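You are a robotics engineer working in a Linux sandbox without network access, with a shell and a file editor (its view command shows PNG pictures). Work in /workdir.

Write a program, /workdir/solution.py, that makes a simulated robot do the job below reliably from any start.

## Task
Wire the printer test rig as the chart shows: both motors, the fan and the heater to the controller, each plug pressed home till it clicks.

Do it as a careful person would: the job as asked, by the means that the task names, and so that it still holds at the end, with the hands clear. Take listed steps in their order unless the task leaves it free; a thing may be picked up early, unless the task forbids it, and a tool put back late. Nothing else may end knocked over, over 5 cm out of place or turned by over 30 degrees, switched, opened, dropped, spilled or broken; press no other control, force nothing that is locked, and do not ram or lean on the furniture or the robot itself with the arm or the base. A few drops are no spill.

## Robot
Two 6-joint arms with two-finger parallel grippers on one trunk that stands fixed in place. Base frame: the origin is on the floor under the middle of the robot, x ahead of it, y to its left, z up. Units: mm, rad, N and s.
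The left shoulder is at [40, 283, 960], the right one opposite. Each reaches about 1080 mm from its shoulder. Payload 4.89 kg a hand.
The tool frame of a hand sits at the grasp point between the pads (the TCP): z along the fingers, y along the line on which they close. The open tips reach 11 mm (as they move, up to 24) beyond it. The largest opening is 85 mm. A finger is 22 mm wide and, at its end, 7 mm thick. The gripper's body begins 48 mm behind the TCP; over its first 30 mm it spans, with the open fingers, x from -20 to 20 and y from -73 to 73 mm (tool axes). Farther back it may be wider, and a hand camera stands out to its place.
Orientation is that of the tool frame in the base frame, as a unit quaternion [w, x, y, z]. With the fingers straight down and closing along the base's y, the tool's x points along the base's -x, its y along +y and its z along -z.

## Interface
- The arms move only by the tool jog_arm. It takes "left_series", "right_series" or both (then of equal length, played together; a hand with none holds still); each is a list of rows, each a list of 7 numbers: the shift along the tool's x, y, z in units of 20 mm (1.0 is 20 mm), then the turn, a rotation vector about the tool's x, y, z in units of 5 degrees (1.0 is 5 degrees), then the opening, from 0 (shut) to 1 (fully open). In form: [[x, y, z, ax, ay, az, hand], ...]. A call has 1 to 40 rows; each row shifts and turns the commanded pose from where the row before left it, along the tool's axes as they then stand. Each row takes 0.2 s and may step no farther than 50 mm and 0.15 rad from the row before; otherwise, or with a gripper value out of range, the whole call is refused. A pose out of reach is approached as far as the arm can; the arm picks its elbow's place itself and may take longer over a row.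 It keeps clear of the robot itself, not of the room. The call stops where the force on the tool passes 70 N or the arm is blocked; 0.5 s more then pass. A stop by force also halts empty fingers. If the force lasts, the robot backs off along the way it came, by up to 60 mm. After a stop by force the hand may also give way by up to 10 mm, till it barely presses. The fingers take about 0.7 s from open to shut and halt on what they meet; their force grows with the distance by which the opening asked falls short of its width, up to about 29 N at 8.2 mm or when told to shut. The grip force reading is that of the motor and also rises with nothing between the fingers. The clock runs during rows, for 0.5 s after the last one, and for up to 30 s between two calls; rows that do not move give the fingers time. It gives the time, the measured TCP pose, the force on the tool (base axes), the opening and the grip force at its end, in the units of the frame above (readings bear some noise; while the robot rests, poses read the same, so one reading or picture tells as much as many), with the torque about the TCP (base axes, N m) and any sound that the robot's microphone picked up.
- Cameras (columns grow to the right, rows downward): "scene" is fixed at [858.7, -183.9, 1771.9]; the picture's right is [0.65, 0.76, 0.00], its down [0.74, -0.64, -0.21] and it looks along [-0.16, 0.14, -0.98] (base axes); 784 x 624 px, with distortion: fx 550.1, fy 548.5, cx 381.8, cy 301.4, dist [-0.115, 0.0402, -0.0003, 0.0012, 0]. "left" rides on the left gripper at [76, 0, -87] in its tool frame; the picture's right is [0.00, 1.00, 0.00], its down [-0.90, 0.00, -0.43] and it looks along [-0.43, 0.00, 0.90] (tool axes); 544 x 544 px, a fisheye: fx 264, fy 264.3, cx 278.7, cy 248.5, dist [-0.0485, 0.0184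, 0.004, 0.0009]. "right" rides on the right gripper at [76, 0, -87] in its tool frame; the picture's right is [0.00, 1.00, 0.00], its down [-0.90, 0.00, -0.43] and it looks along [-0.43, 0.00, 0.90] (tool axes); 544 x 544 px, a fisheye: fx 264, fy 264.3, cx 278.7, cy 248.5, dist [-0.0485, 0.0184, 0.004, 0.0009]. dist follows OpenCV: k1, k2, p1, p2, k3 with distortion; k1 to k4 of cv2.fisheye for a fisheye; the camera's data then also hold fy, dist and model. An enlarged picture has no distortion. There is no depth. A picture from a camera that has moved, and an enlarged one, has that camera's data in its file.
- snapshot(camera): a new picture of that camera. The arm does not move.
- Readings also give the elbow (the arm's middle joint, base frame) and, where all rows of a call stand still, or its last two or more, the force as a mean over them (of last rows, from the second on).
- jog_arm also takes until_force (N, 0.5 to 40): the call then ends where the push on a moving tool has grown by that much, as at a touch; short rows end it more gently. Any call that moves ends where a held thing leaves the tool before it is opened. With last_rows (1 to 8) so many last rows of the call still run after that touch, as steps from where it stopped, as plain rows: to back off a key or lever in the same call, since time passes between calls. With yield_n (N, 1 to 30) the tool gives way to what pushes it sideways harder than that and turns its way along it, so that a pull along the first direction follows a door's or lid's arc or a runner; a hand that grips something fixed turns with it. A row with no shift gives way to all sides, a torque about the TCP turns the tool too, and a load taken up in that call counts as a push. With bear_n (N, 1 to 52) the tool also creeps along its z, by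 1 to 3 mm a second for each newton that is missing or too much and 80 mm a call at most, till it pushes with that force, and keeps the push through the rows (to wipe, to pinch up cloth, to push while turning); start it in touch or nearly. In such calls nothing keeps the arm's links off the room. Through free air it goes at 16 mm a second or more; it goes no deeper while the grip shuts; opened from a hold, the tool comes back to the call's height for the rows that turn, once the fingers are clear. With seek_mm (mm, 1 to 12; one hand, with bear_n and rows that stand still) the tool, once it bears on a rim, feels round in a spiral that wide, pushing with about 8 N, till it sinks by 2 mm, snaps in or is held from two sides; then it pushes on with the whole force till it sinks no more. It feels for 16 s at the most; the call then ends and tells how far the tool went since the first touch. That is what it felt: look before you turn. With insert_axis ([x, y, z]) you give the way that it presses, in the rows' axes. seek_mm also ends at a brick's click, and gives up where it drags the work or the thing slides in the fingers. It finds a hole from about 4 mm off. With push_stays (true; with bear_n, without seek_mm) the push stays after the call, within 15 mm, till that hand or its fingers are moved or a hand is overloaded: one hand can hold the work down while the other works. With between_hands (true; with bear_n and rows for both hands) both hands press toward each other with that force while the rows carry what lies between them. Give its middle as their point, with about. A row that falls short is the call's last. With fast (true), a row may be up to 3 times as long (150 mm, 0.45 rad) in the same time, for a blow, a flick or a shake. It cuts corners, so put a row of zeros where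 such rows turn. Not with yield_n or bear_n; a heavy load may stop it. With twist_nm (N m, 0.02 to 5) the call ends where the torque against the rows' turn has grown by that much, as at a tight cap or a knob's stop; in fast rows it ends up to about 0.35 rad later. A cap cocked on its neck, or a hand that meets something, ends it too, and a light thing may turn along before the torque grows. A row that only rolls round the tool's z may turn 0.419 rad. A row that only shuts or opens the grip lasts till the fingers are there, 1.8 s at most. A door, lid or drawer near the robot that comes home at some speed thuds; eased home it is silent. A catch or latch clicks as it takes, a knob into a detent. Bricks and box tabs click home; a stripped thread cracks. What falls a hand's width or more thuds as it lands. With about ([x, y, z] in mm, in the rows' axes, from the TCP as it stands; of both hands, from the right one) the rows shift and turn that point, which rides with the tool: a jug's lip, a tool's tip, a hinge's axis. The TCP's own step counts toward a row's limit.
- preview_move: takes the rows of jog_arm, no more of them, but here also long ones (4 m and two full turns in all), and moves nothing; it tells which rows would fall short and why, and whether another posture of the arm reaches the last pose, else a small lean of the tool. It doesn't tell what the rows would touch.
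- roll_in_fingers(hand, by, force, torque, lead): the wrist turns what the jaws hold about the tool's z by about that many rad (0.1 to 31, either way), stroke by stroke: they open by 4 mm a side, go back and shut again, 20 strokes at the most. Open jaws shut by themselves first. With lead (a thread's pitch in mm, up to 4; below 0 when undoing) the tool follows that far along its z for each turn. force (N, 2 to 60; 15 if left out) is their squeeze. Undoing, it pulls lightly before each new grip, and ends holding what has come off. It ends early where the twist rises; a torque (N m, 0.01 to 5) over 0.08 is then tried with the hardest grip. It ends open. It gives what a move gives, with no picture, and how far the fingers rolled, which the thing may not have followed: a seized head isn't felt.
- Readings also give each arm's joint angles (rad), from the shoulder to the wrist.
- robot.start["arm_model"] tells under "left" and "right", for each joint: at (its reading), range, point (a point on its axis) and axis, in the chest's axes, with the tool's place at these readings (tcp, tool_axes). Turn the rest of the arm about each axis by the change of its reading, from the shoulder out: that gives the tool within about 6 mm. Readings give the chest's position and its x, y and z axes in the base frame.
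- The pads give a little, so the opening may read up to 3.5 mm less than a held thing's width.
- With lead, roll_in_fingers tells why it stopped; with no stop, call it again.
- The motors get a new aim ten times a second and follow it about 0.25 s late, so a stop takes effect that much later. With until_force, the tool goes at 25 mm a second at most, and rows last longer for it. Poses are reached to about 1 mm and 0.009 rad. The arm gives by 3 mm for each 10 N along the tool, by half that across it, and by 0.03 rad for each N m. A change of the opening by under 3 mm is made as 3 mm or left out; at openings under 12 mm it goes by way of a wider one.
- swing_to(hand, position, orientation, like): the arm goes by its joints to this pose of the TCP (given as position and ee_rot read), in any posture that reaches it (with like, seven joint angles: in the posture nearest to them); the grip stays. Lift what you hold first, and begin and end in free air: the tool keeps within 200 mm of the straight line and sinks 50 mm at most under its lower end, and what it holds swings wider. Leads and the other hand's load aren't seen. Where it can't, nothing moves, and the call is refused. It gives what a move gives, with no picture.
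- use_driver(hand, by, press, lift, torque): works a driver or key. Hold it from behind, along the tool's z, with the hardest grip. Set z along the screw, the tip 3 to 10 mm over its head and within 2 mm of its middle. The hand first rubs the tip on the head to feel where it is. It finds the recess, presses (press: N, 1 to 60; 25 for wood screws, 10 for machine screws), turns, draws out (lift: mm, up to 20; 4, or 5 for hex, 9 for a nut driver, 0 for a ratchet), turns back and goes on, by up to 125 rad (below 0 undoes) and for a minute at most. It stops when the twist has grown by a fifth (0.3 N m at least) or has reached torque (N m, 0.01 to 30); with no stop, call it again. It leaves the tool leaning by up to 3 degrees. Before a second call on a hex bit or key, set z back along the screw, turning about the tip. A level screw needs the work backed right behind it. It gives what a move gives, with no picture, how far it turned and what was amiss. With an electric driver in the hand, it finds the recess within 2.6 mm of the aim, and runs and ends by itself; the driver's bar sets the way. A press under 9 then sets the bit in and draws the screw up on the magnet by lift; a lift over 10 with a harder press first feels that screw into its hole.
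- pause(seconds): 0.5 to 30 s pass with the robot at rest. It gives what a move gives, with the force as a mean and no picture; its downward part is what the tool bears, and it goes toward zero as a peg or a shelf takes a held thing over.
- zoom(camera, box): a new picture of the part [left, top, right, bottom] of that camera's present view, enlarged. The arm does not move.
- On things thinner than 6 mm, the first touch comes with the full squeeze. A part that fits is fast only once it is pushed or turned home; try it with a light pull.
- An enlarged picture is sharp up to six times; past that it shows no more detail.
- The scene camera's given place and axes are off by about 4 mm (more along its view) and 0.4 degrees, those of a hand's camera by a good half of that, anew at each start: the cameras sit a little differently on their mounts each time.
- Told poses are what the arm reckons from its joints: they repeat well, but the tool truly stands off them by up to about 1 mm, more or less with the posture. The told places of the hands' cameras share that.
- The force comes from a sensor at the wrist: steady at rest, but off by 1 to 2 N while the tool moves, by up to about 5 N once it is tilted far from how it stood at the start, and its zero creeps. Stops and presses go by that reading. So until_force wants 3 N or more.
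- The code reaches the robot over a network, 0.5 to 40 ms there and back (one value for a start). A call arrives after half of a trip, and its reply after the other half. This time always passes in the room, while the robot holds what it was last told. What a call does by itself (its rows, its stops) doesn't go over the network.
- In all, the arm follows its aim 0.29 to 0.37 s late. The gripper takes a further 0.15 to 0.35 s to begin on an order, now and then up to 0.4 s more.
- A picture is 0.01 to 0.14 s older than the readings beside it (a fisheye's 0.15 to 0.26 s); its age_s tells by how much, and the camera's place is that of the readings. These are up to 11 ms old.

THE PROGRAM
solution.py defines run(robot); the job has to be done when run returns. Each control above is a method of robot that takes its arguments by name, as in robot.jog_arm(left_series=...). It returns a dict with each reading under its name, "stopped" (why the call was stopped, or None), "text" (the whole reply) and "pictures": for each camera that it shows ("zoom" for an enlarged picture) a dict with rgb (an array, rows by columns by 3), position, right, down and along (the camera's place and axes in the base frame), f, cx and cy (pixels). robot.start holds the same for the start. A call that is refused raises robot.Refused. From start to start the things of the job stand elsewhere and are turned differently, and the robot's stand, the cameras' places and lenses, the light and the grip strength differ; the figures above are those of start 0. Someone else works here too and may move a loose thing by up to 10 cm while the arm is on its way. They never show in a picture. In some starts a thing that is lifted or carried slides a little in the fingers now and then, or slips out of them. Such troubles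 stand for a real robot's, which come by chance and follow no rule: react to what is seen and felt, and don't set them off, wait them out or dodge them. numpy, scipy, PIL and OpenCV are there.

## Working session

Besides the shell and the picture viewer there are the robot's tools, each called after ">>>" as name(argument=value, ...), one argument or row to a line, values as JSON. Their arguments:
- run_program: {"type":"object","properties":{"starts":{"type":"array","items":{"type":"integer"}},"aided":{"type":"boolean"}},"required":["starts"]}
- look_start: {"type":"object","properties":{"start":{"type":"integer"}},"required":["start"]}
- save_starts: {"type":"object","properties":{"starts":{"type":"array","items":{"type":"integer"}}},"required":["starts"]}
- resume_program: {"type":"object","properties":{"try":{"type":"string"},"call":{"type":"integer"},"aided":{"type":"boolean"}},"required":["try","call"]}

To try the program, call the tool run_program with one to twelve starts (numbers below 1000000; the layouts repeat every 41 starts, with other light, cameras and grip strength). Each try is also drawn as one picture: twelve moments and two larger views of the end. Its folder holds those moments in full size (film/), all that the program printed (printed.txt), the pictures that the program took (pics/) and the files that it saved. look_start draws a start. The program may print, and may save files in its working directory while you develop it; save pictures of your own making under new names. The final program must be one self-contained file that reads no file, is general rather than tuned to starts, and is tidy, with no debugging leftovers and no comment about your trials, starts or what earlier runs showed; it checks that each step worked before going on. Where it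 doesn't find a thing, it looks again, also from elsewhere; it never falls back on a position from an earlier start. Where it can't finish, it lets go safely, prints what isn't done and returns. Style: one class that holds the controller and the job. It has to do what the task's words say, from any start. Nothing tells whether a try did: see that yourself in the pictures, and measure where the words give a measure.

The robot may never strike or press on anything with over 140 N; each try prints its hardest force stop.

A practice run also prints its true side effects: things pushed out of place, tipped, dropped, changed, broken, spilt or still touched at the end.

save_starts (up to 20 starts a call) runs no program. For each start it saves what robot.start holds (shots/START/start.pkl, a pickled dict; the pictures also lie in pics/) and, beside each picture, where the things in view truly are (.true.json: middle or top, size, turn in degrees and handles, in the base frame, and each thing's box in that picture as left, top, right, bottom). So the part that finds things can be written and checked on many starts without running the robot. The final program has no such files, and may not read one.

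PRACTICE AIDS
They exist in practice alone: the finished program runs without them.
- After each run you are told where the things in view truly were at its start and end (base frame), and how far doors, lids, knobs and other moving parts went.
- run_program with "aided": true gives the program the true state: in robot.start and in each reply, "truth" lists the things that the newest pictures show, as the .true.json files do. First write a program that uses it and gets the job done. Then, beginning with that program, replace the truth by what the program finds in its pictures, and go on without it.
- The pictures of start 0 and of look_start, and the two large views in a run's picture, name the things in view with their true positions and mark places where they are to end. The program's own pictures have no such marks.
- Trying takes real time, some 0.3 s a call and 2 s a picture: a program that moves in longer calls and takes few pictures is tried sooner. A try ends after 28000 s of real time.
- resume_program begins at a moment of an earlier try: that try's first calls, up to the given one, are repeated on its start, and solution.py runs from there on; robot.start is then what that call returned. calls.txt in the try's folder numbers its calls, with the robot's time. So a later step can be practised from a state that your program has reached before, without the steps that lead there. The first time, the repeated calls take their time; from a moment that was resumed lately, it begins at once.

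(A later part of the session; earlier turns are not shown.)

```bash
cd /workdir && sed -n 520,1040p solution.py
```

```text
    if total.max() <= 1.6 * np.percentile(total, 25):
        return None
    return grid[row + border, column + border]


def find_bar(mask):
    """The middle and slope of the longest thin, nearly level stripe in a mask; None for none."""
    _, labels, stats, _ = cv2.connectedComponentsWithStats((mask > 0.4).astype(np.uint8))
    for label in np.argsort(-stats[1:, cv2.CC_STAT_WIDTH]) + 1:
        rows, columns = np.nonzero(labels == label)
        if np.ptp(columns) > 30:
            line = np.polyfit(columns, rows, 1)
            if abs(line[0]) < 0.5 and np.std(rows - np.polyval(line, columns)) < 2.5:
                return columns.mean(), rows.mean(), line[0]
    return None


# The arm and its hand

def arm_pose(joints):
    """The tool's pose about the arm's foot, and the places of its elbow and wrist joints."""
    pan, lift, bend, pitch, swing, roll = joints
    out, side = heading(pan), heading(pan + np.pi / 2)
    elbow = UPPER_ARM * (np.sin(lift) * out + np.cos(lift) * UP)
    forearm_end = elbow + FOREARM * (np.sin(lift + bend) * out + np.cos(lift + bend) * UP)
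    link = np.cos(lift + bend - pitch) * out - np.sin(lift + bend - pitch) * UP
    first = forearm_end + SIDE_STEP * side
    second = first + WRIST_LINK * link
    z = np.cos(swing) * side + np.sin(swing) * np.cross(side, link)
    x = -np.cos(roll) * link - np.sin(roll) * np.cross(z, link)
    return pose_along(second + HAND_LENGTH * z, z, x), (elbow, forearm_end, first, second)


def arm_joints(pose):
    """The joint angles for a tool pose about the arm's foot; None where it is near a limit."""
    x, z = pose[:3, 0], pose[:3, 2]
    second = pose[:3, 3] - HAND_LENGTH * z
    distance = np.hypot(*second[:2])
    if distance < 2 * SIDE_STEP:
        return None
    pan = np.arctan2(second[1], second[0]) - np.arcsin(SIDE_STEP / distance)
    out, side = heading(pan), heading(pan + np.pi / 2)
    if abs(z @ side) > 0.96:
        return None
    link = unit(np.cross(z, side))
    end = second - WRIST_LINK * link
    cosine = (((end @ out) ** 2 + end[2] ** 2 - UPPER_ARM ** 2 - FOREARM ** 2)
              / (2 * UPPER_ARM * FOREARM))
    if not np.cos(2.78) < cosine < np.cos(0.2):
        return None
    bend = np.arccos(cosine)
    lift = (np.arctan2(end @ out, end[2])
            - np.arctan2(FOREARM * np.sin(bend), UPPER_ARM + FOREARM * cosine))
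    pitch = lift + bend - np.arctan2(-link[2], link @ out)
    roll = np.arctan2(-x @ np.cross(z, link), -x @ link)
    if abs(roll) > 3.02 or not -1.1 < pitch < 4.7:
        return None
    return np.array([pan, lift, bend, pitch, np.arccos(z @ side), roll])


def hand_spheres(opening):
    """Spheres (x, y, z, radius) in the tool frame that cover the hand, with some room."""
    gap, spheres = opening / 2, []
    for side, edge in itertools.product((-1, 1), (-1, 1)):
        spheres += [(edge * 9.5, side * (gap + y), z, 2.0)
                    for y in (1.5, 5.5) for z in (22.5, 14, 4, -12)]
        spheres += [(edge * 5, side * (gap + 11), z, 4.0) for z in (14.5, 4, -8)]
        spheres += [(edge * 8, side * (gap + 15 + share * (43 - gap)), -24 - 46 * share, 11.0)
                    for share in (0, 0.33, 0.67, 1)]
        spheres += [(edge * 9, side * 14, z, 14.0) for z in (-45, -65)]
        spheres += [(edge * 8 - 42, side * 12, z, 10.0) for z in (-88, -103, -118)]
    spheres += [(0, 0, z, 44.0) for z in range(-105, -280, -25)]
    return np.array(spheres + [(81, 0, -101, 23.0), (52, 0, -116, 14.0)])


def plug_in_tool(kind, slant, height):
    """Where a plug sits in the hand when it is taken from behind at a slant.

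    The pads' lowest corners lie height over the plug's underside, and their foremost corners
    far enough behind its front face for it to seat.
    """
    tool = pose_of(turn=(0, -slant, 0))
    low = apply(tool, [-PAD_HALF_WIDTH, 0, PAD_REACH])[0]
    front = apply(tool, [PAD_HALF_WIDTH, 0, PAD_REACH])[2]
    tool[:3, 3] = (height - PLUGS[kind]["half"][0] - low, 0, -4.5 - front)
    return np.linalg.inv(tool)


def grips(kind):
    """Ways to grip a lying plug, best first, as (cost, slant, skew, bank, height).

    The angles are in degrees: skew turns the fingers about the upright, bank about the plug.
    """
    best, steepest, heights = (31, 55, (1.5, 3.0, 5.0)) if kind == "flat" else (35, 65, (1.5, 3.0))
    return sorted((abs(slant - best) / 8 + abs(skew) / 2.5 + abs(bank) / 6 + height - 1.5,
                   slant, skew, bank, height)
                  for slant, skew, bank, height in itertools.product(
                      range(25, steepest + 1, 5), (0, -4, 4, -8, 8), (0, -3, 3, -6, 6), heights))


def leaning(direction, lean):
    """The hand turned with its camera toward a direction, the fingers leaning that way."""
    side = heading(direction)
    return pose_along((0, 0, 0), np.sin(lean) * side - np.cos(lean) * UP, side)


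def tips_at(point, direction, lean):
    """The tool's pose with the pads' lowest edge at a point, the fingers leaning that way."""
    pose = leaning(direction, lean)
    return shifted(pose, point - apply(pose, (-PAD_HALF_WIDTH * np.sign(lean), 0, PAD_REACH)))


class Setback(Exception):
    """A step did not work out and has to be tried afresh."""


class RigWirer:
    """Holds the robot's controls and what is known of the rig, and does the job."""

    def __init__(self, robot):
        self.robot = robot
        self.setbacks = (Setback, robot.Refused, ValueError)

        self.reading = robot.start
        self.sounds = []
        self.steady = True
        self.opening = FULL_OPENING
        self.foot, self.other_foot = (
            np.add(robot.start["chest position"], robot.start["arm_model"][hand]["point"][0])
            for hand in ("right", "left"))
        self.blocked = []  # joint angles that the arm did not get to

        self.lens = robot.start["pictures"]["right"]
        self.mount = np.linalg.inv(self.tool()) @ self.told_pose(self.lens)
        self.mount_error = np.eye(4)
        self.white = np.ones(3)
        self.overview = None

        self.rig = None
        self.colours = {}  # of each device's lead
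        self.seated = {}  # for each socket that is done, the most that its plug may stand up
        self.pressed = set()  # sockets whose plug has been pressed from behind
        self.used_spots, self.used_trails = [], []  # in moving the plug that is wanted now
        self.awkward = False  # whether the last plug could not be gripped where it lay

        self.kind = None
        self.gripped = self.held = None  # the plug in the tool frame, as planned and as seen
        self.crosswise = False

    # Moving

    def call(self, control, **arguments):
        self.reading = getattr(self.robot, control)(**arguments)
        self.sounds += [line for line in self.reading["text"].splitlines() if "heard" in line]
        self.steady = control == "pause"
        return self.reading["stopped"]

    def tool(self, hand="right"):
        w, x, y, z = self.reading[hand + "_ee_rot"]
        turn = Rotation.from_quat([x, y, z, w]).as_matrix()
        return pose_of(self.reading[hand + "_position"], turn)

    def joints(self):
        return np.delete(self.reading["right_joint angles"], 2)

    def width(self):
        return self.reading["right_gripper_width"]

    def force(self):
        return np.array(self.reading["right_contact_force"])

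    def follow(self, poses, step=35.0, hand="right", **options):
        """Takes the tool through the poses in short rows; tells why it stopped, if it did."""
        rows, last = [], self.tool(hand)
        grip = self.opening / FULL_OPENING if hand == "right" else 1.0
        for pose in poses:
            way, turn = difference(last, pose).reshape(2, 3)
            count = int(max(np.linalg.norm(way) / step, np.linalg.norm(turn) / 0.14)) + 1
            for index in range(count):
                shift = Rotation.from_rotvec(turn * index / count).inv().apply(way)
                rows.append([*(shift / count / 20).tolist(),
                             *(np.degrees(turn) / count / 5).tolist(), grip])
            last = pose
        for first in range(0, len(rows), 40):
            stopped = self.call("jog_arm", **{hand + "_series": rows[first:first + 40]}, **options)
            if stopped:
                return stopped
        return None

    def shift(self, shift, **options):
        return self.follow([shifted(self.tool(), shift)], **options)

    def rise(self, height, step):
        """Lifts the hand, drawing it toward the robot where the arm would be stretched out."""
        inward = unit(level(self.foot - self.tool()[:3, 3]))
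        poses = [shifted(self.tool(), height * UP + back * inward) for back in range(0, 81, 20)]
        within_reach = (pose for pose in poses if self.solve(pose) is not None)
        self.follow([next(within_reach, poses[0])], step)

    def set_fingers(self, opening):
        self.opening = opening
        self.call("jog_arm", right_series=[[0, 0, 0, 0, 0, 0, opening / FULL_OPENING]] * 4)

    def solve(self, pose):
        return arm_joints(shifted(pose, -self.foot))

    def obstacles(self):
        """Boxes in the rig frame: its parts, the seated plugs, the bench and what is beyond it."""
        plugs = [((x - half, -half, 0), (x + half, half, top))
                 for x in (DEVICES[device][end] for device, end in self.seated)
                 for half, top in ((9, 25), (4, 36))]
        bench = ((-2000, -2000, -200), (2000, 2000, -RIG_HEIGHT))
        beyond = ((480, -2000, -200), (2000, 2000, 40))
        return np.array([*RIG_BOXES, *plugs, bench, beyond], float)

    def room(self, pose, opening=None):
        """How far arm and hand stay off bench, rig and chart at a pose; -inf out of reach."""
        joints = self.solve(pose)
        if joints is None or any(abs(joints - blocked).max() < 0.15 for blocked in self.blocked):
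            return -np.inf
        hand = hand_spheres(self.opening if opening is None else opening)
        elbow, forearm_end, first, second = arm_pose(joints)[1]
        links = np.vstack([np.linspace(elbow, forearm_end, 8), np.linspace(forearm_end, first, 3),
                           np.linspace(first, second, 3)]) + self.foot
        centres = np.vstack([apply(pose, hand[:, :3]), links])
        radii = np.r_[hand[:, 3], np.full(len(links), 70.0)]
        if np.min(np.linalg.norm((centres - self.other_foot)[:, :2], axis=1) - radii) < 200:
            return -np.inf
        if self.rig is None:
            return np.min(centres[:, 2] - radii) - BENCH_HEIGHT
        return self.gap(centres, radii)

    def gap(self, centres, radii):
        """How far some spheres stay off bench, rig and chart."""
        centres, boxes = apply(np.linalg.inv(self.rig), centres), self.obstacles()
        beyond = np.maximum(boxes[:, 0] - centres[:, None], centres[:, None] - boxes[:, 1])
        gaps = np.linalg.norm(np.maximum(beyond, 0), axis=-1) + np.minimum(beyond.max(-1), 0)
        before = (CHART_FOOT + CHART_SLOPE * (centres[:, 2] + RIG_HEIGHT) - centres[:, 1]) * 0.9
        chart = np.maximum(before, centres[:, 2] - CHART_TOP)
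        return np.min(np.minimum(gaps.min(1), chart) - radii)

    def route(self, start, end, straight):
        """Poses between two others that turn the joints evenly, the TCP on a line if straight."""
        first = self.solve(start)
        first = self.joints() if first is None else first
        last = self.solve(end)
        count = int(max(distance_between(start, end) / 34, abs(last - first).max() / 0.12)) + 1
        poses = []
        for share in np.arange(1, count) / count:
            pose = shifted(arm_pose(first + share * (last - first))[0], self.foot)
            if straight:
                pose[:3, 3] = start[:3, 3] + share * (end[:3, 3] - start[:3, 3])
            poses.append(pose)
        return poses + [end]

    def ways_to(self, goal):
        """Yields ways to a pose: directly, rising first, and by way of an upright hand."""
        start = self.tool()
        for rise, straight in itertools.product((0, 50, 120), (True, False)):
            above = [shifted(pose, rise * UP) for pose in (start, goal)]
            if not rise:
                yield self.route(start, goal, straight)
            elif all(self.solve(pose) is not None for pose in above):
                yield [above[0], *self.route(*above, straight), goal]
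        upright = [shifted(arm_pose([joints[0], 0.5, 1.3, 1.8, np.pi / 2, joints[5]])[0], self.foot)
                   for joints in (self.joints(), self.solve(goal))]
        if all(self.solve(pose) is not None for pose in upright):
            yield [pose for first, last in zip([start, *upright], [*upright, goal])
                   for pose in self.route(first, last, False)]

    def move(self, goal, anchor=None, **options):
        """Goes to a pose on a way that is clear and within a cord's reach of the anchor."""
        start = self.tool()
        if self.solve(goal) is None:
            raise Setback("a pose is out of reach")
        least = max(min(8.0, self.room(start), self.room(goal)) - 1, -20)
        for poses in self.ways_to(goal):
            if any(self.room(pose) < least for pose in poses):
                continue
            joints = [self.solve(pose) for pose in poses]
            if abs(np.diff(joints, axis=0)).max(initial=0) > 0.6:
                continue
            if anchor is not None:
                spans = [np.linalg.norm(pose[:3, 3] - anchor) for pose in (start, *poses)]
                if max(spans) > max(CORD_LENGTH - 20, spans[0] + 5, spans[-1] + 5):
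                    continue
            stopped = self.follow(poses, **options)
            if stopped:
                raise Setback(f"the arm was stopped: {stopped}")
            if distance_between(self.tool(), goal) > 6:
                self.blocked.append(joints[-1])
                raise Setback("the arm fell short of a pose")
            return
        raise Setback("no clear way for the arm")

    def park_left_arm(self):
        start = self.tool("left")
        raised = shifted(start, max(0.0, 1200 - start[2, 3]) * UP)
        parked = pose_of((400, 650, 1200), start[:3, :3])
        self.follow([raised, parked], hand="left")
        if distance_between(self.tool("left"), parked) > 100:
            raise Setback("the left arm did not get out of the way")

    # Looking

    @staticmethod
    def told_pose(picture):
        return pose_along(picture["position"], picture["along"], picture["right"])

    def view_of(self, picture, error):
        told = self.told_pose(picture)
        smooth = cv2.GaussianBlur(picture["rgb"].astype(np.float32), (0, 0), 1.0)
        return dict(picture, told=told, pose=told @ error, white=self.white, smooth=smooth)

    def look(self, target=None, radius=None):
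        """A picture from the hand: whole, or enlarged round a target."""
        if not self.steady:
            self.call("pause", seconds=0.5)
        if target is None:
            picture = self.robot.snapshot(camera="right")["pictures"]["right"]
            return self.view_of(picture, self.mount_error)
        camera = dict(self.lens, pose=self.tool() @ self.mount @ self.mount_error)
        half = max(45.0, self.lens["f"] * radius / np.linalg.norm(target - camera["pose"][:3, 3]))
        size = np.array(self.lens["rgb"].shape[1::-1])
        middle = np.clip(project(camera, target), half + 1, size - half - 1)
        box = np.r_[middle - half, middle + half].round().astype(int).tolist()
        picture = self.robot.zoom(camera="right", box=box)["pictures"]["zoom"]
        return self.view_of(picture, self.mount_error)

    def aim(self, target, distance, facing, lean=0.0):
        """Brings the camera to where it sees the target clear of the fingers.

        As near as the arm allows, the camera is at that distance and on the side of the hand
        that faces the given way, and the fingers lean toward that side by lean.
        """
        outward = unit(level(target - self.foot))
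        choices = []
        for turn, tilt, farther in itertools.product(np.radians(range(-180, 180, 15)),
                                                     np.radians(range(-20, 61, 10)), (0, 100, 200)):
            pose = pose_of(turn=tilt * np.cross(outward, UP)) @ leaning(facing + turn, lean)
            ray = pose[:3, :3] @ unit([-0.15, 0, 1])
            pose[:3, 3] = target - (distance + farther) * ray - pose[:3, :3] @ self.mount[:3, 3]
            choices.append((abs(turn) + 2 * abs(tilt) + farther / 20, len(choices), pose))
        for _, _, pose in sorted(choices):
            if self.room(pose) > 15:
                return self.move(pose)
        raise Setback("no place for the camera")

    def on_rig(self, x, y, z=0.0):
        return self.rig @ pose_of((x, y, z))

    def on_bench(self, x, y, z=0.0):
        return self.on_rig(x, y, z - RIG_HEIGHT)

    def socket_pose(self, socket):
        return self.on_rig(DEVICES[socket[0]][socket[1]], 0)

    def locate_rig(self):
        """Finds the rig roughly: in the fixed camera's picture, else from the hand."""
        centre = np.array([680.0, 70.0, BENCH_HEIGHT + RIG_HEIGHT])
        for side in (None, 0, -150, 150):
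            if side is None:
                picture = self.robot.snapshot(camera="scene")["pictures"]["scene"]
                view = self.view_of(picture, np.eye(4))
            else:
                self.aim(centre + (0, side - 100, 0), 450, np.pi)
                view = self.look()
            score, pose = find_rig(view, centre, 250, 280)
            if score > 0.55:
                self.rig = pose
                if self.survey_sockets():
                    return
                self.rig = None
        raise Setback("the rig is not to be found")

    def survey_sockets(self):
        """Measures the sockets from several sides, and with them how the camera sits."""
        sightings = []
        for x, facing, lean, distance in (
                (-20, 180, 0, 260), (-20, 270, 10, 210), (20, 130, 20, 200), (192, 200, -25, 230),
                (20, 180, -30, 180), (-192, 180, -30, 190), (-192, 300, 15, 200)):
            target = self.on_rig(x, 0)[:3, 3]
            self.aim(target, distance, np.radians(facing), np.radians(lean))
            view = self.look(target, 75)
            near = {(device, end): (self.socket_pose((device, end)), DEVICES[device]["kind"])
                    for device, end in SOCKETS if abs(DEVICES[device][end] - x) < 50}
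            common = find_sockets(view, near.values(), 8 if len(sightings) > 4 else 30)
            for socket, (pose, kind) in near.items() if common is not None else ():
                offset = find_sockets(view, [(pose @ pose_of(common), kind)], 4)
                if offset is not None:
                    sightings.append((view, socket, project(view, apply(pose, common + offset))))
            misses = self.adjust(sightings) if sightings else np.zeros(0)
        return np.sum(misses < 1.2) >= 10

    def adjust(self, sightings):
        """Fits the rig's pose and the camera's mount to the sightings; gives their misses in mm."""
        start = self.rig

        def poses(values):
            return start @ pose_of(values[:3], values[3] * UP), pose_of(values[4:7], values[7:])

        def misses(values):
            rig, error = poses(values)
            return np.array([(project(dict(view, pose=view["told"] @ error),
                                      apply(rig, [DEVICES[device][end], 0, 0])) - pixel)
                             * 200 / view["f"] for view, (device, end), pixel in sightings])

        spread = np.array([30, 30, 4, 0.05, 2.5, 2.5, 2.5, 0.005, 0.005, 0.005])
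        fit = least_squares(lambda values: np.r_[misses(values).ravel() / 0.5, values / spread],
                            np.zeros(10), x_scale=spread, loss="soft_l1")
        self.rig, self.mount_error = poses(fit.x)
        return np.linalg.norm(misses(fit.x), axis=1)

    def balance_white(self):
        """Takes the colour of the bare bench for white."""
        bench = self.on_bench(0, -150)
        self.aim(bench[:3, 3], 330, np.radians(270))
        top = rectify(self.look(), apply(bench, plane_grid(250, 70, 4)))
        self.white = np.median(top, axis=(0, 1))

    def read_chart(self):
        """Reads which lead goes to which device from the order of the chart's coloured bars."""
        face = self.rig @ pose_along((0, 225, 85), (0, -1, CHART_SLOPE), (1, 0, 0))
        grid = apply(face, plane_grid(300, 140, 2))
        for x in (20, 150, -110, 20):
            target = apply(face, (x, 20, 0))
            self.aim(target, 350, np.radians(270), np.radians(-25))
            view = self.look(target, 180)
            bars = {colour: find_bar(rectify(view, grid, colour_mask(view, colour)))
                    for colour in COLOURS}
            if all(bars.values()) and np.ptp([bar[0] for bar in bars.values()]) < 25:
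                slope = np.median([bar[2] for bar in bars.values()])
                depths = {colour: slope * bar[0] - bar[1] for colour, bar in bars.items()}
                self.colours = dict(zip(DEVICES, sorted(depths, key=depths.get)))
                return
        raise Setback("the chart cannot be read")

    def hidden(self):
        """Coloured things on the rig that are no loose plugs."""
        columns = [apply(self.socket_pose(socket), np.vstack([ring(13, -3), ring(13, 36)]))
                   for socket in self.seated]
        return columns + [apply(self.rig, HOT_LABEL)]

    def place_of(self, plug):
        return apply(np.linalg.inv(self.rig), middle_of(plug))

    def search(self, device):
        """Looks over the bench from one place after another; yields rough poses of loose plugs."""
        side = np.sign(DEVICES[device]["device"])
        for x, y, facing in ((200, -130, 270), (300, -60, 180), (60, -130, 180), (-200, -130, 270)):
            self.aim(self.on_bench(side * x, y)[:3, 3], 350, np.radians(facing))
            self.overview = self.look()
            found = find_plugs(self.overview, self.colours[device],
                               self.on_bench(side * 40, -110, 7), 470, 250, 1.5, self.hidden())
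            hits = [(score - 0.25 * over_rig(self.place_of(plug)), plug) for score, plug in found
                    if abs(self.place_of(plug)[0]) < BENCH_HALF_WIDTH]
            hits.sort(key=lambda hit: -hit[0])
            yield [plug for score, plug in hits[:2] if score > hits[0][0] - 0.2]

    def cord_end(self, device):
        """Guesses the pose of a plug that is out of sight from the outermost piece of its cord."""
        side, cord = np.sign(DEVICES[device]["device"]), []
        for x, y in itertools.product((95, 305), (-220, -40)):
            bench = self.on_bench(side * x, y, CORD_RADIUS)
            self.aim(bench[:3, 3], 310, np.radians(270))
            grid = apply(bench, plane_grid(105, 90, 1.5))
            cord += list(carve([self.look(bench[:3, 3], 125)], grid, {self.colours[device]}))
        if len(cord) < 60:
            raise Setback("no loose end of that lead is to be seen")
        outward = cord - self.on_bench(side * 150, -60, CORD_RADIUS)[:3, 3]
        end = np.argsort(np.linalg.norm(outward, axis=1))[-15]
        return pose_along(cord[end], outward[end], UP) @ pose_of((0, 0, 30))

    def close_view(self, device, rough, turn, lean):
        """A close view of a loose plug and its rough pose in that; None if it shows none."""
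        axis, middle = rough[:3, 2], middle_of(rough)
        self.aim(middle, 220, np.arctan2(axis[1], axis[0]) + np.radians(turn), np.radians(lean))
        view = self.look(middle, 70)
        found = find_plugs(view, self.colours[device], pose_of(middle), 70, 70, 0.8, self.hidden())
        return view, min((pose for _, pose in found), default=None,
                         key=lambda pose: np.linalg.norm(middle_of(pose) - middle))

    def measure(self, device, rough):
        """A loose plug's pose (None if none is there) and, if that is exact, a view of it."""
        colour, kind = self.colours[device], DEVICES[device]["kind"]
        view, rough = self.close_view(device, rough, 0, -8)
        if rough is None:
            return None, None
        height = self.on_bench(0, 0, PLUGS[kind]["lying"])[2, 3]
        lying = shifted(rough, (height - rough[2, 3]) * UP)
        pose, matched = fit_plug([view], colour, kind, [lying], (0.2, 8, 8, 0.3, 0.005, 0.005))
        if matched > 0.75 and not over_rig(self.place_of(pose)):
            return pose, view
        toward_front = 60 if np.cross(UP, rough[:3, 2]) @ self.rig[:3, 1] > 0 else -60
        second, other = self.close_view(device, rough, toward_front, 25)
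        if other is None:
            return rough, None
        middle = pose_of(crossing([view["pose"][:3, 3], second["pose"][:3, 3]],
                                  [middle_of(rough), middle_of(other)]), rough[:3, :3])
        guesses = [middle @ pose_of(turn=(0, pitch, 0)) @ pose_of((0, 0, 12), roll * UP)
                   for pitch in (0, -0.5, 0.5) for roll in (-0.25, 0.25)]
        pose, matched = fit_plug([view, second], colour, kind, guesses, (6, 6, 6, 0.4, 0.4, 0.4))
        return (pose, view) if matched > 0.55 else (rough, None)

    def standing_height(self, socket):
        """How far over its home the right plug stands in a socket; None if it is not seen there."""
        colour, kind = self.colours[socket[0]], DEVICES[socket[0]]["kind"]
        home = self.socket_pose(socket) @ pose_of(turn=(np.pi, 0, 0))
        best, height = 0.5, None
        for facing in (270, 230, 310):
            self.aim(middle_of(home), 230, np.radians(facing), np.radians(-45))
            view = self.look(middle_of(home), 40)
            pose, matched = fit_plug([view], colour, kind, [home, shifted(home, 6 * UP)],
                                     (0.7, 0.7, 5, 0.04, 0.04, 0.2))
            if matched > best and pose[2, 3] > home[2, 3] - SNUG:
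                best, height = matched, pose[2, 3] - home[2, 3]
            if best > 0.75:
                break
        return height

    # Clearing the way
```

```bash
cd /workdir && sed -n 1040,1522p solution.py
```

```text
    # Clearing the way

    def reachable_tips(self, point, directions, opening):
        """The most upright pose with the fingertips at a point that has room; None for none."""
        for lean, direction in itertools.product(np.radians((0, 20, 35, 50)), directions):
            pose = tips_at(point, direction, lean)
            if min(self.room(shifted(pose, rise * UP), opening) for rise in (2, 50)) > 0:
                return pose
        return None

    def cords_on(self, socket):
        """Where a socket's own lead and the others show round it, as points in its frame."""
        pose, grid = self.socket_pose(socket), plane_grid(50, 50, 1.0)
        view, own = self.look(pose[:3, 3], 60), {self.colours[socket[0]]}
        return [grid[leads_at(view, apply(pose, grid + 3 * UP), colours)]
                for colours in (own, set(COLOURS) - own)]

    def way_in(self, socket, cords):
        """Level shifts from the socket along which the held plug shoves cords off it.

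        The plug comes down at the first and ends at the last.
        """
        if np.sum(abs(cords).max(1) < 12) < 8:
            return [np.zeros(3)]
        pose, ways = self.socket_pose(socket), []
        low = self.over_seat(socket, PLUGS[self.kind]["nose"])

        def is_free(shift):
            return (self.room(shifted(low, shift), 16) > 0
                    and self.gap([pose[:3, 3] + shift + 14 * UP], 11) > 0)

        for angle, back in itertools.product(np.radians(range(0, 360, 30)), range(5, 31, 5)):
            way = pose[:3, :3] @ heading(angle)
            if is_free(-back * way):
                under = np.sum(abs(cords + back * heading(angle)).max(1) < 11)
                beyond = max((far for far in range(4, 25, 4) if is_free(far * way)), default=0)
                shifts = [-back * way, beyond * way, np.zeros(3)]
                ways.append((under / 2 + back - beyond, len(ways), shifts))
        return min(ways)[2] if ways else [np.zeros(3)]

    def anchor(self, device):
        """Where the cord leaves the lead's seated plug, if it has one."""
        for socket in self.seated:
            if socket[0] == device:
                return apply(self.socket_pose(socket), (0, 0, 34))
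        return None

    def free_spots(self, socket, present, direction, trail):
        """Yields poses on the bench from which a plug is easy to take, best first.

        The plug is now at the present place and points in the given direction. It is held
        by the cord at the distance trail behind its middle. An anchored cord tends to swing
        the plug into line, so spots that allow for that come first.
        """
        device = socket[0]
        bench, step, anchor = self.on_bench(0, -170, 4), 3.0, self.anchor(device)
        grid = plane_grid(400, 160, step)
        clutter = leads_at(self.overview, apply(bench, grid), set(COLOURS) - {self.colours[device]})
        patch, spots = plane_grid(45, 33, step).reshape(-1, 3) - (10, 0, 0), []
        source = self.socket_pose(socket)[:3, 3] if anchor is None else anchor
        for x, y, angle in itertools.product(range(-280, 281, 40), (50, 15, -20, -55),
                                             np.radians(range(0, 360, 30))):
            spot = pose_of((x, y, 3), angle * UP)
            plug = bench @ spot @ pose_along((12, 0, 0), (1, 0, 0), UP)
            middle, end = middle_of(plug), apply(plug, (0, 0, -12 - trail))
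            outward = level(middle - source)
            if y - trail * np.sin(angle) < -80 or (
                    anchor is not None and np.linalg.norm(end - anchor) > CORD_LENGTH - trail - 30):
                continue
            cells = (apply(spot, patch) - grid[0, 0]) / step
            cost = (40 * map_coordinates(clutter * 1.0, [cells[:, 1], cells[:, 0]], order=1).mean()
                    + abs(np.linalg.norm(outward) - 230) / 80
                    + np.linalg.norm(middle - present) / 300
                    - (unit(outward) + 0.7 * direction) @ plug[:3, 2]
                    + sum(np.linalg.norm(middle - used) < 50 for used in self.used_spots))
            spots.append((cost, len(spots), plug, turn_between(plug[:3, 2], outward)))
        for share in (0,) if anchor is None else (1.1, 0.6, 0):
            for _, _, plug, swing in sorted(spots)[:200]:
                if all(self.plan_grasp(socket, plug @ pose_of(turn=(turn, 0, 0)), most=most)
                       for turn, most in ((-0.3, 2.5), (0.3, 2.5), (share * swing, 4))):
                    yield plug

    def find_holds(self, device, plug, view):
        """Yields places to pinch a loose lead as (point, direction to the plug's tip, trail).

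        They lie on the cord, as seen from three sides, and on the plug if the view shows it free.
        On the bench, an anchored cord would swing a plug back that is laid down by its body.
        """
        lying, anchor = pose_along(plug[:3, 3], plug[:3, 2], UP), self.anchor(device)
        free = view is not None and min(finger_room(view, lying)) > 27
        body = [(middle_of(plug) + 3 * UP, unit(level(plug[:3, 2])), 0.0)] if free else []
        if anchor is None or over_rig(self.place_of(plug)):
            yield from body
        own, views = {self.colours[device]}, []
        x, y, _ = self.place_of(plug @ pose_of((0, 0, -50)))
        bench = self.on_bench(x, min(y, -20), CORD_RADIUS)
        for facing, lean in ((270, -8), (270, -35), (180, -35)):
            self.aim(bench[:3, 3], 310, np.radians(facing), np.radians(lean))
            views.append(self.look(bench[:3, 3], 160))
        layer = plane_grid(160, 160, 2.5)
        space = apply(bench, np.vstack([layer + z * UP for z in range(0, 85, 3)]))
        cord = carve(views, space, own)
        if anchor is not None:
            cord = cord[np.linalg.norm(cord - anchor, axis=1) > 50]
        if len(cord):
            yield from cord_holds(cord, carve(views, space, set(COLOURS) - own), middle_of(plug))
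        yield from body

    def pinches(self, device, plug, view):
        """Yields ways to pinch a loose lead as (opening, tool's pose, fingertips, axis, trail).

        The lead comes to run along the pads, on that axis. Pinches far askew to it come last.
        """
        bench = self.on_bench(0, 0)[2, 3]
        for holds, askew in zip(itertools.tee(self.find_holds(device, plug, view)), (False, True)):
            for point, axis, trail in holds:
                opening, skew = (CORD_OPENING, 25) if trail else (RELEASE_OPENING, 12)
                opening, skews = (opening + 12, (40, -40)) if askew else (opening, (0, skew, -skew))
                turns = np.radians([side + skew for skew in skews for side in (0, 180)])
                tips = point - min(8.0, point[2] - bench) * UP
                pinch = self.reachable_tips(tips, np.arctan2(axis[1], axis[0]) + turns, opening)
                if pinch is not None:
                    along = np.cross(UP, pinch[:3, 1])
                    yield opening, pinch, tips, np.sign(along @ axis) * along, trail

    def plan_relocation(self, socket, plug, view):
        """The opening and the tool's poses to pinch a lead, to lift it and to lay it down."""
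        tried = self.used_trails[-1:]
        for opening, pinch, tips, axis, trail in self.pinches(socket[0], plug, view):
            if any(abs(trail - other) < 20 for other in tried):
                continue
            tried.append(trail)
            height, ahead = np.clip(trail + 35, 70, 170), max(0.5 * trail, trail - 55)
            lifted = shifted(pinch, 0.6 * level(middle_of(plug) - tips) + height * UP)
            for spot in itertools.islice(self.free_spots(socket, middle_of(plug), axis, trail), 8):
                turn = turn_between(axis, spot[:3, 2])
                laid = pose_of(apply(spot, (0, 0, -12 - trail)), turn * UP) @ shifted(pinch, -tips)
                way = [shifted(laid, forward * spot[:3, 2] + up * UP) for forward, up in
                       ((ahead, height), (0.2 * trail + 10, 0.3 * height), (0, 0))]
                if (all(self.room(pose, RELEASE_OPENING) > 0 for pose in way)
                        and abs(self.solve(laid)[5] - self.solve(shifted(pinch, 2 * UP))[5]) < 3.4):
                    self.used_spots.append(middle_of(spot))
                    self.used_trails.append(trail)
                    if self.room(lifted) <= 0:
                        lifted = shifted(pinch, height * UP)
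                    return opening, pinch, lifted, way
        self.used_trails = []
        raise Setback("an awkward plug cannot be reached")

    def relocate(self, socket, plug, view):
        """Moves a plug that lies awkwardly to a free place, if need be by its cord."""
        self.opening, pinch, lifted, way = self.plan_relocation(socket, plug, view)
        self.move(shifted(pinch, 50 * UP))
        self.follow([shifted(pinch, 6 * UP)], step=15)
        self.follow([shifted(pinch, -2 * UP)], step=1.5, until_force=3)
        self.set_fingers(0)
        if self.width() < 1:
            raise Setback("the fingers missed the lead")
        self.follow([shifted(pinch, 50 * UP), lifted], step=10, until_force=6)
        self.move(way[0], step=10, until_force=7)
        self.follow(way[1:], step=10, until_force=6)
        self.set_fingers(RELEASE_OPENING)
        self.rise(70, step=35)

    # Handling plugs

    def seat_pose(self, socket, held, crosswise, margin=1.0):
        """The tool's pose with a held plug home in the socket; None where the hand has no room."""
        if DEVICES[socket[0]]["kind"] == "round":
            sides = range(270, 179, -10)
        else:
            sides = (270, 90) if crosswise else (180, 0)
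        for side in np.radians(sides):
            pose = self.socket_pose(socket) @ leaning(side, 0) @ np.linalg.inv(held)
            room = min(self.room(shifted(pose, rise * UP), RELEASE_OPENING) for rise in (2, 85))
            if room > margin and self.solve(pose) is not None and self.solve(pose)[2] > 0.35:
                return pose
        return None

    def plan_grasp(self, socket, plug, view=None, most=np.inf):
        """The tool's pose, the plug's pose in it and the opening for the best grip; None for none.

        A view tells what lies beside the plug; most limits how far the grip may be from the best.
        """
        kind = DEVICES[socket[0]]["kind"]
        if kind == "flat":
            faces = [plug @ pose_of(turn=k * np.pi / 2 * UP) for k in range(4)]
            plug = max(faces, key=lambda face: face[2, 0])
        else:
            plug = pose_along(plug[:3, 3], plug[:3, 2], UP)
        cord, body = (np.inf, np.inf) if view is None else finger_room(view, plug)
        for cost, slant, skew, bank, height in grips(kind):
            opening = 2 * PLUGS[kind]["half"][1] + 7 + 0.7 * abs(skew)
            passes_cord = cord >= (opening / 2 + 8 if height < 5 else 12)
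            if cost > most or body < opening / 2 + 14 or not passes_cord:
                continue
            held = plug_in_tool(kind, np.radians(slant), height)
            twist = pose_of((0, 0, -14), np.radians((skew, 0, bank))) @ pose_of((0, 0, 14))
            pose = plug @ twist @ np.linalg.inv(held)
            if (all(self.room(shifted(pose, rise * UP), opening) > 0 for rise in (0, 30, 70))
                    and self.seat_pose(socket, held, False) is not None):
                return pose, held, opening
        return None

    def grip(self, kind, held):
        """Shuts the fingers on a plug that is expected at that pose in the tool frame."""
        self.set_fingers(0)
        width, (narrow, wide) = self.width(), PLUGS[kind]["half"]
        if not 2 * narrow - 2 < width < 2 * wide + 1.2:
            raise Setback(f"the fingers closed to {width} mm")
        self.kind, self.gripped, self.held, self.crosswise = kind, held, held, False

    def take(self, device, plug, grasp):
        """Grips a lying plug and lifts it."""
        colour, kind = self.colours[device], DEVICES[device]["kind"]
        pose, held, self.opening = grasp
        self.move(shifted(pose, 30 * UP))
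        seen, matched = fit_plug([self.look(middle_of(plug), 32)], colour, kind, [plug],
                                 (0.1, 3, 3, 0.1, 0.003, 0.003))
        if matched < 0.45:
            raise Setback("the plug is no longer where it was")
        correction = seen @ np.linalg.inv(plug)
        pose = correction @ pose
        self.awkward = True
        self.follow([shifted(pose, 20 * UP), shifted(pose, 6 * UP)], step=10, until_force=6)
        self.follow([pose], step=2, until_force=4)
        if self.tool()[2, 3] - pose[2, 3] > 3:
            raise Setback("something is in the fingers' way")
        self.grip(kind, held)
        self.awkward = False
        self.shift(70 * UP, step=15)
        self.check_hold()

    def check_hold(self):
        """Measures how the plug sits between the fingers now."""
        if self.width() < 9:
            raise Setback("the plug slipped out")
        guess = self.tool() @ self.gripped
        pose, roll, strength = fit_held(self.look(middle_of(guess), 32), self.kind, guess)
        held = np.linalg.inv(self.tool()) @ pose
        corners = [(x, 0, PAD_REACH) for x in (-PAD_HALF_WIDTH, PAD_HALF_WIDTH)]
        front = apply(np.linalg.inv(held), corners)[:, 2].max()
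        if strength < 0.4 or not -13 < front < -1.2:
            raise Setback("the plug sits badly in the fingers")
        self.held, self.crosswise = held, self.kind == "flat" and roll > 0

    def carry(self, socket, goal):
        self.move(goal, self.anchor(socket[0]), step=18)

    def fetch(self, socket):
        """Finds a loose plug of the lead that belongs in the socket and picks it up."""
        device = socket[0]
        first, awkward, self.awkward = self.anchor(device) is None, self.awkward, False
        seen = []
        for found in self.search(device):
            if first:
                found.sort(key=lambda plug: -self.place_of(plug)[1])
            for rough in found:
                plug, view = self.measure(device, rough)
                grasp = None if view is None or awkward else self.plan_grasp(socket, plug, view)
                if grasp:
                    return self.take(device, plug, grasp)
                if plug is not None:
                    seen.append((plug, view))
            if seen:
                break
        plug, view = seen[0] if seen else (self.cord_end(device), None)
        self.used_spots += [middle_of(other) for other, _ in seen[1:]]
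        self.relocate(socket, plug, view)
        raise Setback("the plug lay awkwardly and was moved")

    def over_seat(self, socket, height):
        seat = self.seat_pose(socket, self.held, self.crosswise, margin=-1.0)
        if seat is None:
            raise Setback("the hand has no room at the socket")
        return shifted(seat, height * UP)

    def clicked(self):
        return any("snap" in sound for sound in self.sounds)

    def twist_in(self):
        """Turns the held plug to and fro about its axis under the push; tells whether it sank."""
        height = self.tool()[2, 3]
        for angle in np.radians((3, 3, -9, -3, 6)):
            plug = self.tool() @ self.held
            self.follow([plug @ pose_of(turn=angle * UP) @ np.linalg.inv(self.held)])
            if self.tool()[2, 3] < height - 1.2:
                return True
        return False

    def press(self, home, most, inside=False):
        """Presses down step by step till it clicks or resists; tells whether the nose is in.

        home is the tool's height with the plug home. The hand gives way to sideways pushes.
        """
        rest, load, touch, self.sounds = self.force(), np.zeros(3), None, []
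        for depth in (4, *[2] * 5, *[2.5] * 8):
            self.shift(0.12 * level(load) - depth * UP, step=1.5)
            load, height = self.force() - rest, self.tool()[2, 3] - home
            if touch is None and load[2] > 2.5:
                touch = height
            inside = inside or (touch is not None and touch - height > 1.6 and height < INSIDE)
            if self.clicked() or height < -2 or load[2] > most:
                break
            if not inside and load[2] > 10 and not (self.kind == "flat" and self.twist_in()):
                break
        self.shift((self.force() - rest) * (0.1, 0.1, 1 / STIFFNESS), step=3)
        return inside

    def press_from_behind(self, socket, height):
        """Presses on the back of a plug standing in its socket, a finger each side of the cord."""
        back = apply(self.socket_pose(socket), (0, 0, PLUGS[DEVICES[socket[0]]["kind"]]["body"]))
        tips = back + (height + 4) * UP
        pose = self.reachable_tips(tips, np.radians((90, 0, 45)), RELEASE_OPENING)
        if pose is None:
            raise Setback("the hand has no room at the socket")
        self.opening = RELEASE_OPENING
        self.move(shifted(pose, 50 * UP))
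        self.follow([pose], step=10, until_force=6)
        self.set_fingers(8.5)
        self.press(pose[2, 3] - height - 4, 27, inside=True)
        self.pressed.add(socket)
        self.let_go(socket)

    def pull_out(self, socket, height):
        """Grips a plug that stands in its socket and draws it out."""
        kind = DEVICES[socket[0]]["kind"]
        held = plug_in_tool(kind, np.radians(35), 1.5)
        seats = [self.seat_pose(socket, held, crosswise) for crosswise in (True, False)]
        pose = next((shifted(seat, height * UP) for seat in seats if seat is not None), None)
        self.pressed.remove(socket)
        if pose is None:
            raise Setback("the hand has no room at the socket")
        self.opening = RELEASE_OPENING
        self.move(pose @ pose_of((0, 0, -45)))
        if self.follow([pose], step=5, until_force=5):
            raise Setback("something is in the fingers' way")
        self.grip(kind, held)
        self.shift(30 * UP, step=3)
        self.check_hold()

    def let_go(self, socket):
        """Opens the fingers and takes the hand off the rig without hooking a cord.

        A lead with both ends in stands in an arch, from under which the hand leaves sideways.
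        Where a cord pulls on the hand, it goes back and tries another way.
        """
        self.gripped = None
        self.set_fingers(RELEASE_OPENING)
        low = self.tool() @ pose_of((0, 0, -45))
        self.follow([low], step=15)
        for aside in (0 if self.anchor(socket[0]) is None else -170, 110, -170, 0):
            out = shifted(low, aside * self.rig[:3, 1])
            way = [out, shifted(out, 130 * UP)]
            if all(self.room(pose) > 0 for pose in way):
                if not self.follow(way, step=10, until_force=4):
                    return
                self.follow([out, low] if self.tool()[2, 3] > low[2, 3] + 10 else [low], step=15)
        self.rise(130, step=10)

    def insert(self, socket, cords):
        """Stands the held plug over the socket, presses it in and lets go of it."""
        nose, way = PLUGS[self.kind]["nose"], self.way_in(socket, cords)
        self.carry(socket, shifted(self.over_seat(socket, 70), way[0] - 90 * self.rig[:3, 1]))
        self.carry(socket, shifted(self.over_seat(socket, 70), way[0]))
        for distance, direction in NUDGES:
            self.follow([shifted(self.over_seat(socket, nose + 8), way[0])], step=15)
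            self.check_hold()
            way = self.way_in(socket, np.vstack([cords, self.cords_on(socket)[0]]))
            seat = shifted(self.over_seat(socket, 0), distance * heading(np.radians(direction)))
            if np.linalg.norm(difference(self.tool(), seat)[3:]) > 0.5:
                raise Setback("the plug has turned in the fingers")
            self.follow([shifted(seat, (nose + 6) * UP + way[0]),
                         *(shifted(seat, (nose + 1.5) * UP + shift) for shift in way)], step=4)
            inside = self.press(seat[2, 3], 20)
            height = self.tool()[2, 3] - seat[2, 3]
            if self.clicked() and height < LATCHED:
                return self.let_go(socket)
            if inside and not self.clicked():
                self.let_go(socket)
                return self.press_from_behind(socket, max(height, 3.0))
            self.shift((nose + 3 - height) * UP, step=3)
            if self.clicked():
                raise Setback("something lies under the plug")
        raise Setback("the plug does not go in")

    def lay_down(self, socket):
        """Lays the held plug on the bench."""
        plug = self.tool() @ self.gripped
        for spot in self.free_spots(socket, middle_of(plug), np.zeros(3), 0):
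            low, high = (shifted(spot @ np.linalg.inv(self.gripped), rise * UP) for rise in (1, 60))
            if min(self.room(low, RELEASE_OPENING), self.room(high)) > 0:
                self.used_spots.append(middle_of(spot))
                self.carry(socket, high)
                self.follow([low], step=5, until_force=4)
                return
        raise Setback("no place for the plug")

    def lower(self):
        """Brings the hand straight down as far as there is room, so that nothing falls from it."""
        below = (shifted(self.tool(), -depth * UP) for depth in range(5, 250, 5))
        poses = list(itertools.takewhile(lambda pose: self.room(pose) > 5, below))
        self.follow(poses[-1:], step=5, until_force=4)

    def recover(self, socket):
        """Puts down what the hand may hold, opens it and draws it back."""
        width = self.width() if self.opening == 0 else 0
        if self.gripped is not None and width > 9:
            try:
                self.rise(40, step=10)
                self.lay_down(socket)
            except self.setbacks as setback:
                print(f"Putting down: {setback}")
                self.lower()
        elif width > 1:
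            self.lower()
        self.gripped = None
        self.set_fingers(RELEASE_OPENING)
        self.rise(70, step=20)

    # The job

    def set_up(self):
        self.locate_rig()
        self.balance_white()
        self.read_chart()

    def connect(self, socket):
        """Gets the right plug into a socket till it clicks, and looks whether it is home."""
        self.aim(self.socket_pose(socket)[:3, 3], 240, np.radians(270), np.radians(-8))
        own, others = self.cords_on(socket)
        height = self.standing_height(socket) if np.sum(abs(own).max(1) < 11) > 40 else None
        highest = SNUG if height is None else LATCHED
        if height is None:
            self.fetch(socket)
            self.insert(socket, others)
        elif socket in self.pressed:
            self.pull_out(socket, height)
            self.insert(socket, others)
        else:
            self.press_from_behind(socket, height)
        height = self.standing_height(socket)
        home = self.clicked() if height is None else height < LATCHED
        if not home:
            raise Setback("the plug is not home")
        self.pressed.discard(socket)
        self.used_spots, self.used_trails = [], []
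        self.seated[socket] = highest if height is None else min(highest, height + PLAY)

    def inspect(self, socket):
        """Looks whether a plug is still as far in as it was; if not, it has to be done again."""
        height = self.standing_height(socket)
        if height is None or height > self.seated[socket]:
            del self.seated[socket]

    def attempt(self, tries, step, socket=None):
        """Does a step, afresh after each setback."""
        for _ in range(tries):
            try:
                return step(socket) if socket else step()
            except self.setbacks as setback:
                print(f"{' '.join(socket or ('setting up',))}: {setback}")
                self.recover(socket)

    def do_job(self):
        self.attempt(2, self.park_left_arm)
        self.attempt(3, self.set_up)
        for _ in range(4 if self.colours else 0):
            for socket in SOCKETS:
                if socket not in self.seated:
                    self.attempt(6, self.connect, socket)
            for socket in sorted(self.seated):
                self.attempt(2, self.inspect, socket)
            if len(self.seated) == len(SOCKETS):
                break
        self.shift((-60, -100, max(0.0, 1030 - self.tool()[2, 3])))
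        for device, end in SOCKETS:
            if (device, end) not in self.seated:
                print(f"Not done: the {device} lead is not plugged in at its {end} end.")


def run(robot):
    RigWirer(robot).do_job()
```

```bash
cd /workdir && head -5 runs/049_start40/calls.txt; for d in runs/048_start* runs/049_start*; do echo "$d snaps=$(grep -ci 'snap[^s]' $d/calls.txt) thud=$(grep -ci thud $d/calls.txt) same=$(cmp -s $d/solution.py solution.py && echo y || echo n)"; done; tail -130 runs/049_start40/calls.txt | cut -c1-200
```

```text
1 4.7 s jog_arm
2 4.7 s snapshot
3 8.4 s jog_arm
4 9.4 s pause
5 9.4 s zoom
runs/048_start20 snaps=0 thud=0 same=y
runs/048_start21 snaps=0 thud=0 same=y
runs/048_start22 snaps=0 thud=0 same=y
runs/048_start23 snaps=0 thud=0 same=y
runs/048_start24 snaps=0 thud=0 same=y
runs/048_start25 snaps=0 thud=0 same=y
runs/048_start26 snaps=0 thud=0 same=y
runs/048_start27 snaps=0 thud=0 same=y
runs/048_start28 snaps=0 thud=0 same=y
runs/048_start29 snaps=0 thud=0 same=y
runs/048_start30 snaps=0 thud=0 same=y
runs/048_start31 snaps=0 thud=0 same=y
runs/049_start32 snaps=0 thud=0 same=y
runs/049_start33 snaps=0 thud=0 same=y
runs/049_start34 snaps=0 thud=0 same=y
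runs/049_start35 snaps=0 thud=0 same=y
runs/049_start36 snaps=0 thud=0 same=y
runs/049_start37 snaps=0 thud=0 same=y
runs/049_start38 snaps=0 thud=0 same=y
runs/049_start39 snaps=0 thud=0 same=y
runs/049_start40 snaps=0 thud=0 same=y
397 633.4 s jog_arm
398 634.4 s jog_arm
399 635.4 s jog_arm
400 636.5 s jog_arm
401 637.5 s jog_arm
402 638.5 s jog_arm
403 639.5 s jog_arm
404 641.6 s jog_arm
405 643.0 s jog_arm
406 655.6 s jog_arm
407 657.3 s jog_arm
408 658.3 s pause
409 658.3 s zoom
410 660.0 s jog_arm
411 661.0 s pause
412 661.0 s zoom
413 663.0 s jog_arm
414 664.0 s pause
415 664.0 s zoom
416 666.3 s jog_arm
417 667.3 s pause
418 667.3 s zoom
419 669.0 s jog_arm
420 670.0 s pause
421 670.0 s zoom
422 671.8 s jog_arm
423 672.8 s pause
424 672.8 s zoom
425 675.0 s jog_arm
426 676.0 s pause
427 676.0 s zoom
428 677.6 s jog_arm
429 678.6 s pause
430 678.6 s zoom
431 681.1 s jog_arm
432 682.1 s pause
433 682.1 s zoom
434 684.5 s jog_arm
435 685.5 s pause
436 685.5 s zoom
437 687.6 s jog_arm
438 688.6 s pause
439 688.6 s zoom
440 695.2 s jog_arm
441 697.8 s jog_arm
442 699.9 s jog_arm
443 701.1 s jog_arm
444 702.1 s jog_arm
445 703.1 s jog_arm
446 704.1 s jog_arm
447 705.2 s jog_arm
448 706.9 s jog_arm
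449 707.9 s jog_arm
450 708.9 s jog_arm
451 709.9 s jog_arm
452 710.9 s jog_arm
453 712.5 s jog_arm
454 714.8 s jog_arm
455 716.2 s jog_arm
456 728.8 s jog_arm
457 734.9 s jog_arm
458 735.9 s pause
459 735.9 s zoom
460 737.5 s jog_arm
461 738.9 s jog_arm
462 740.8 s jog_arm
463 741.8 s pause
464 741.8 s zoom
465 743.7 s jog_arm
466 744.7 s pause
467 744.7 s zoom
468 746.1 s jog_arm
469 748.7 s jog_arm
470 751.3 s jog_arm
471 754.0 s jog_arm
472 755.0 s pause
473 755.0 s zoom
474 758.4 s jog_arm
475 760.2 s jog_arm
476 761.6 s jog_arm
477 762.6 s pause
478 762.6 s zoom
479 764.1 s zoom
480 765.5 s jog_arm
481 766.7 s jog_arm
482 767.7 s jog_arm
483 768.7 s jog_arm
484 769.7 s jog_arm
485 770.8 s jog_arm
486 771.8 s jog_arm
487 772.8 s jog_arm
488 773.8 s jog_arm
489 774.8 s jog_arm
490 776.7 s jog_arm
491 778.1 s jog_arm
492 790.7 s jog_arm
493 792.5 s jog_arm
494 793.5 s pause
495 793.5 s zoom
496 795.9 s jog_arm
497 796.9 s pause
498 796.9 s zoom
499 799.3 s jog_arm
500 800.3 s pause
501 800.3 s zoom
502 802.6 s jog_arm
503 803.6 s pause
504 803.6 s zoom
505 805.8 s jog_arm
506 806.8 s pause
507 806.8 s zoom
508 809.3 s jog_arm
509 810.3 s pause
510 810.3 s zoom
511 812.8 s jog_arm
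512 813.8 s pause
513 813.8 s zoom
514 815.6 s jog_arm
515 816.6 s pause
516 816.6 s zoom
517 818.4 s jog_arm
518 819.4 s pause
519 819.4 s zoom
520 820.9 s jog_arm
521 821.9 s pause
522 821.9 s zoom
523 824.3 s jog_arm
524 825.3 s pause
525 825.3 s zoom
526 827.0 s jog_arm
```

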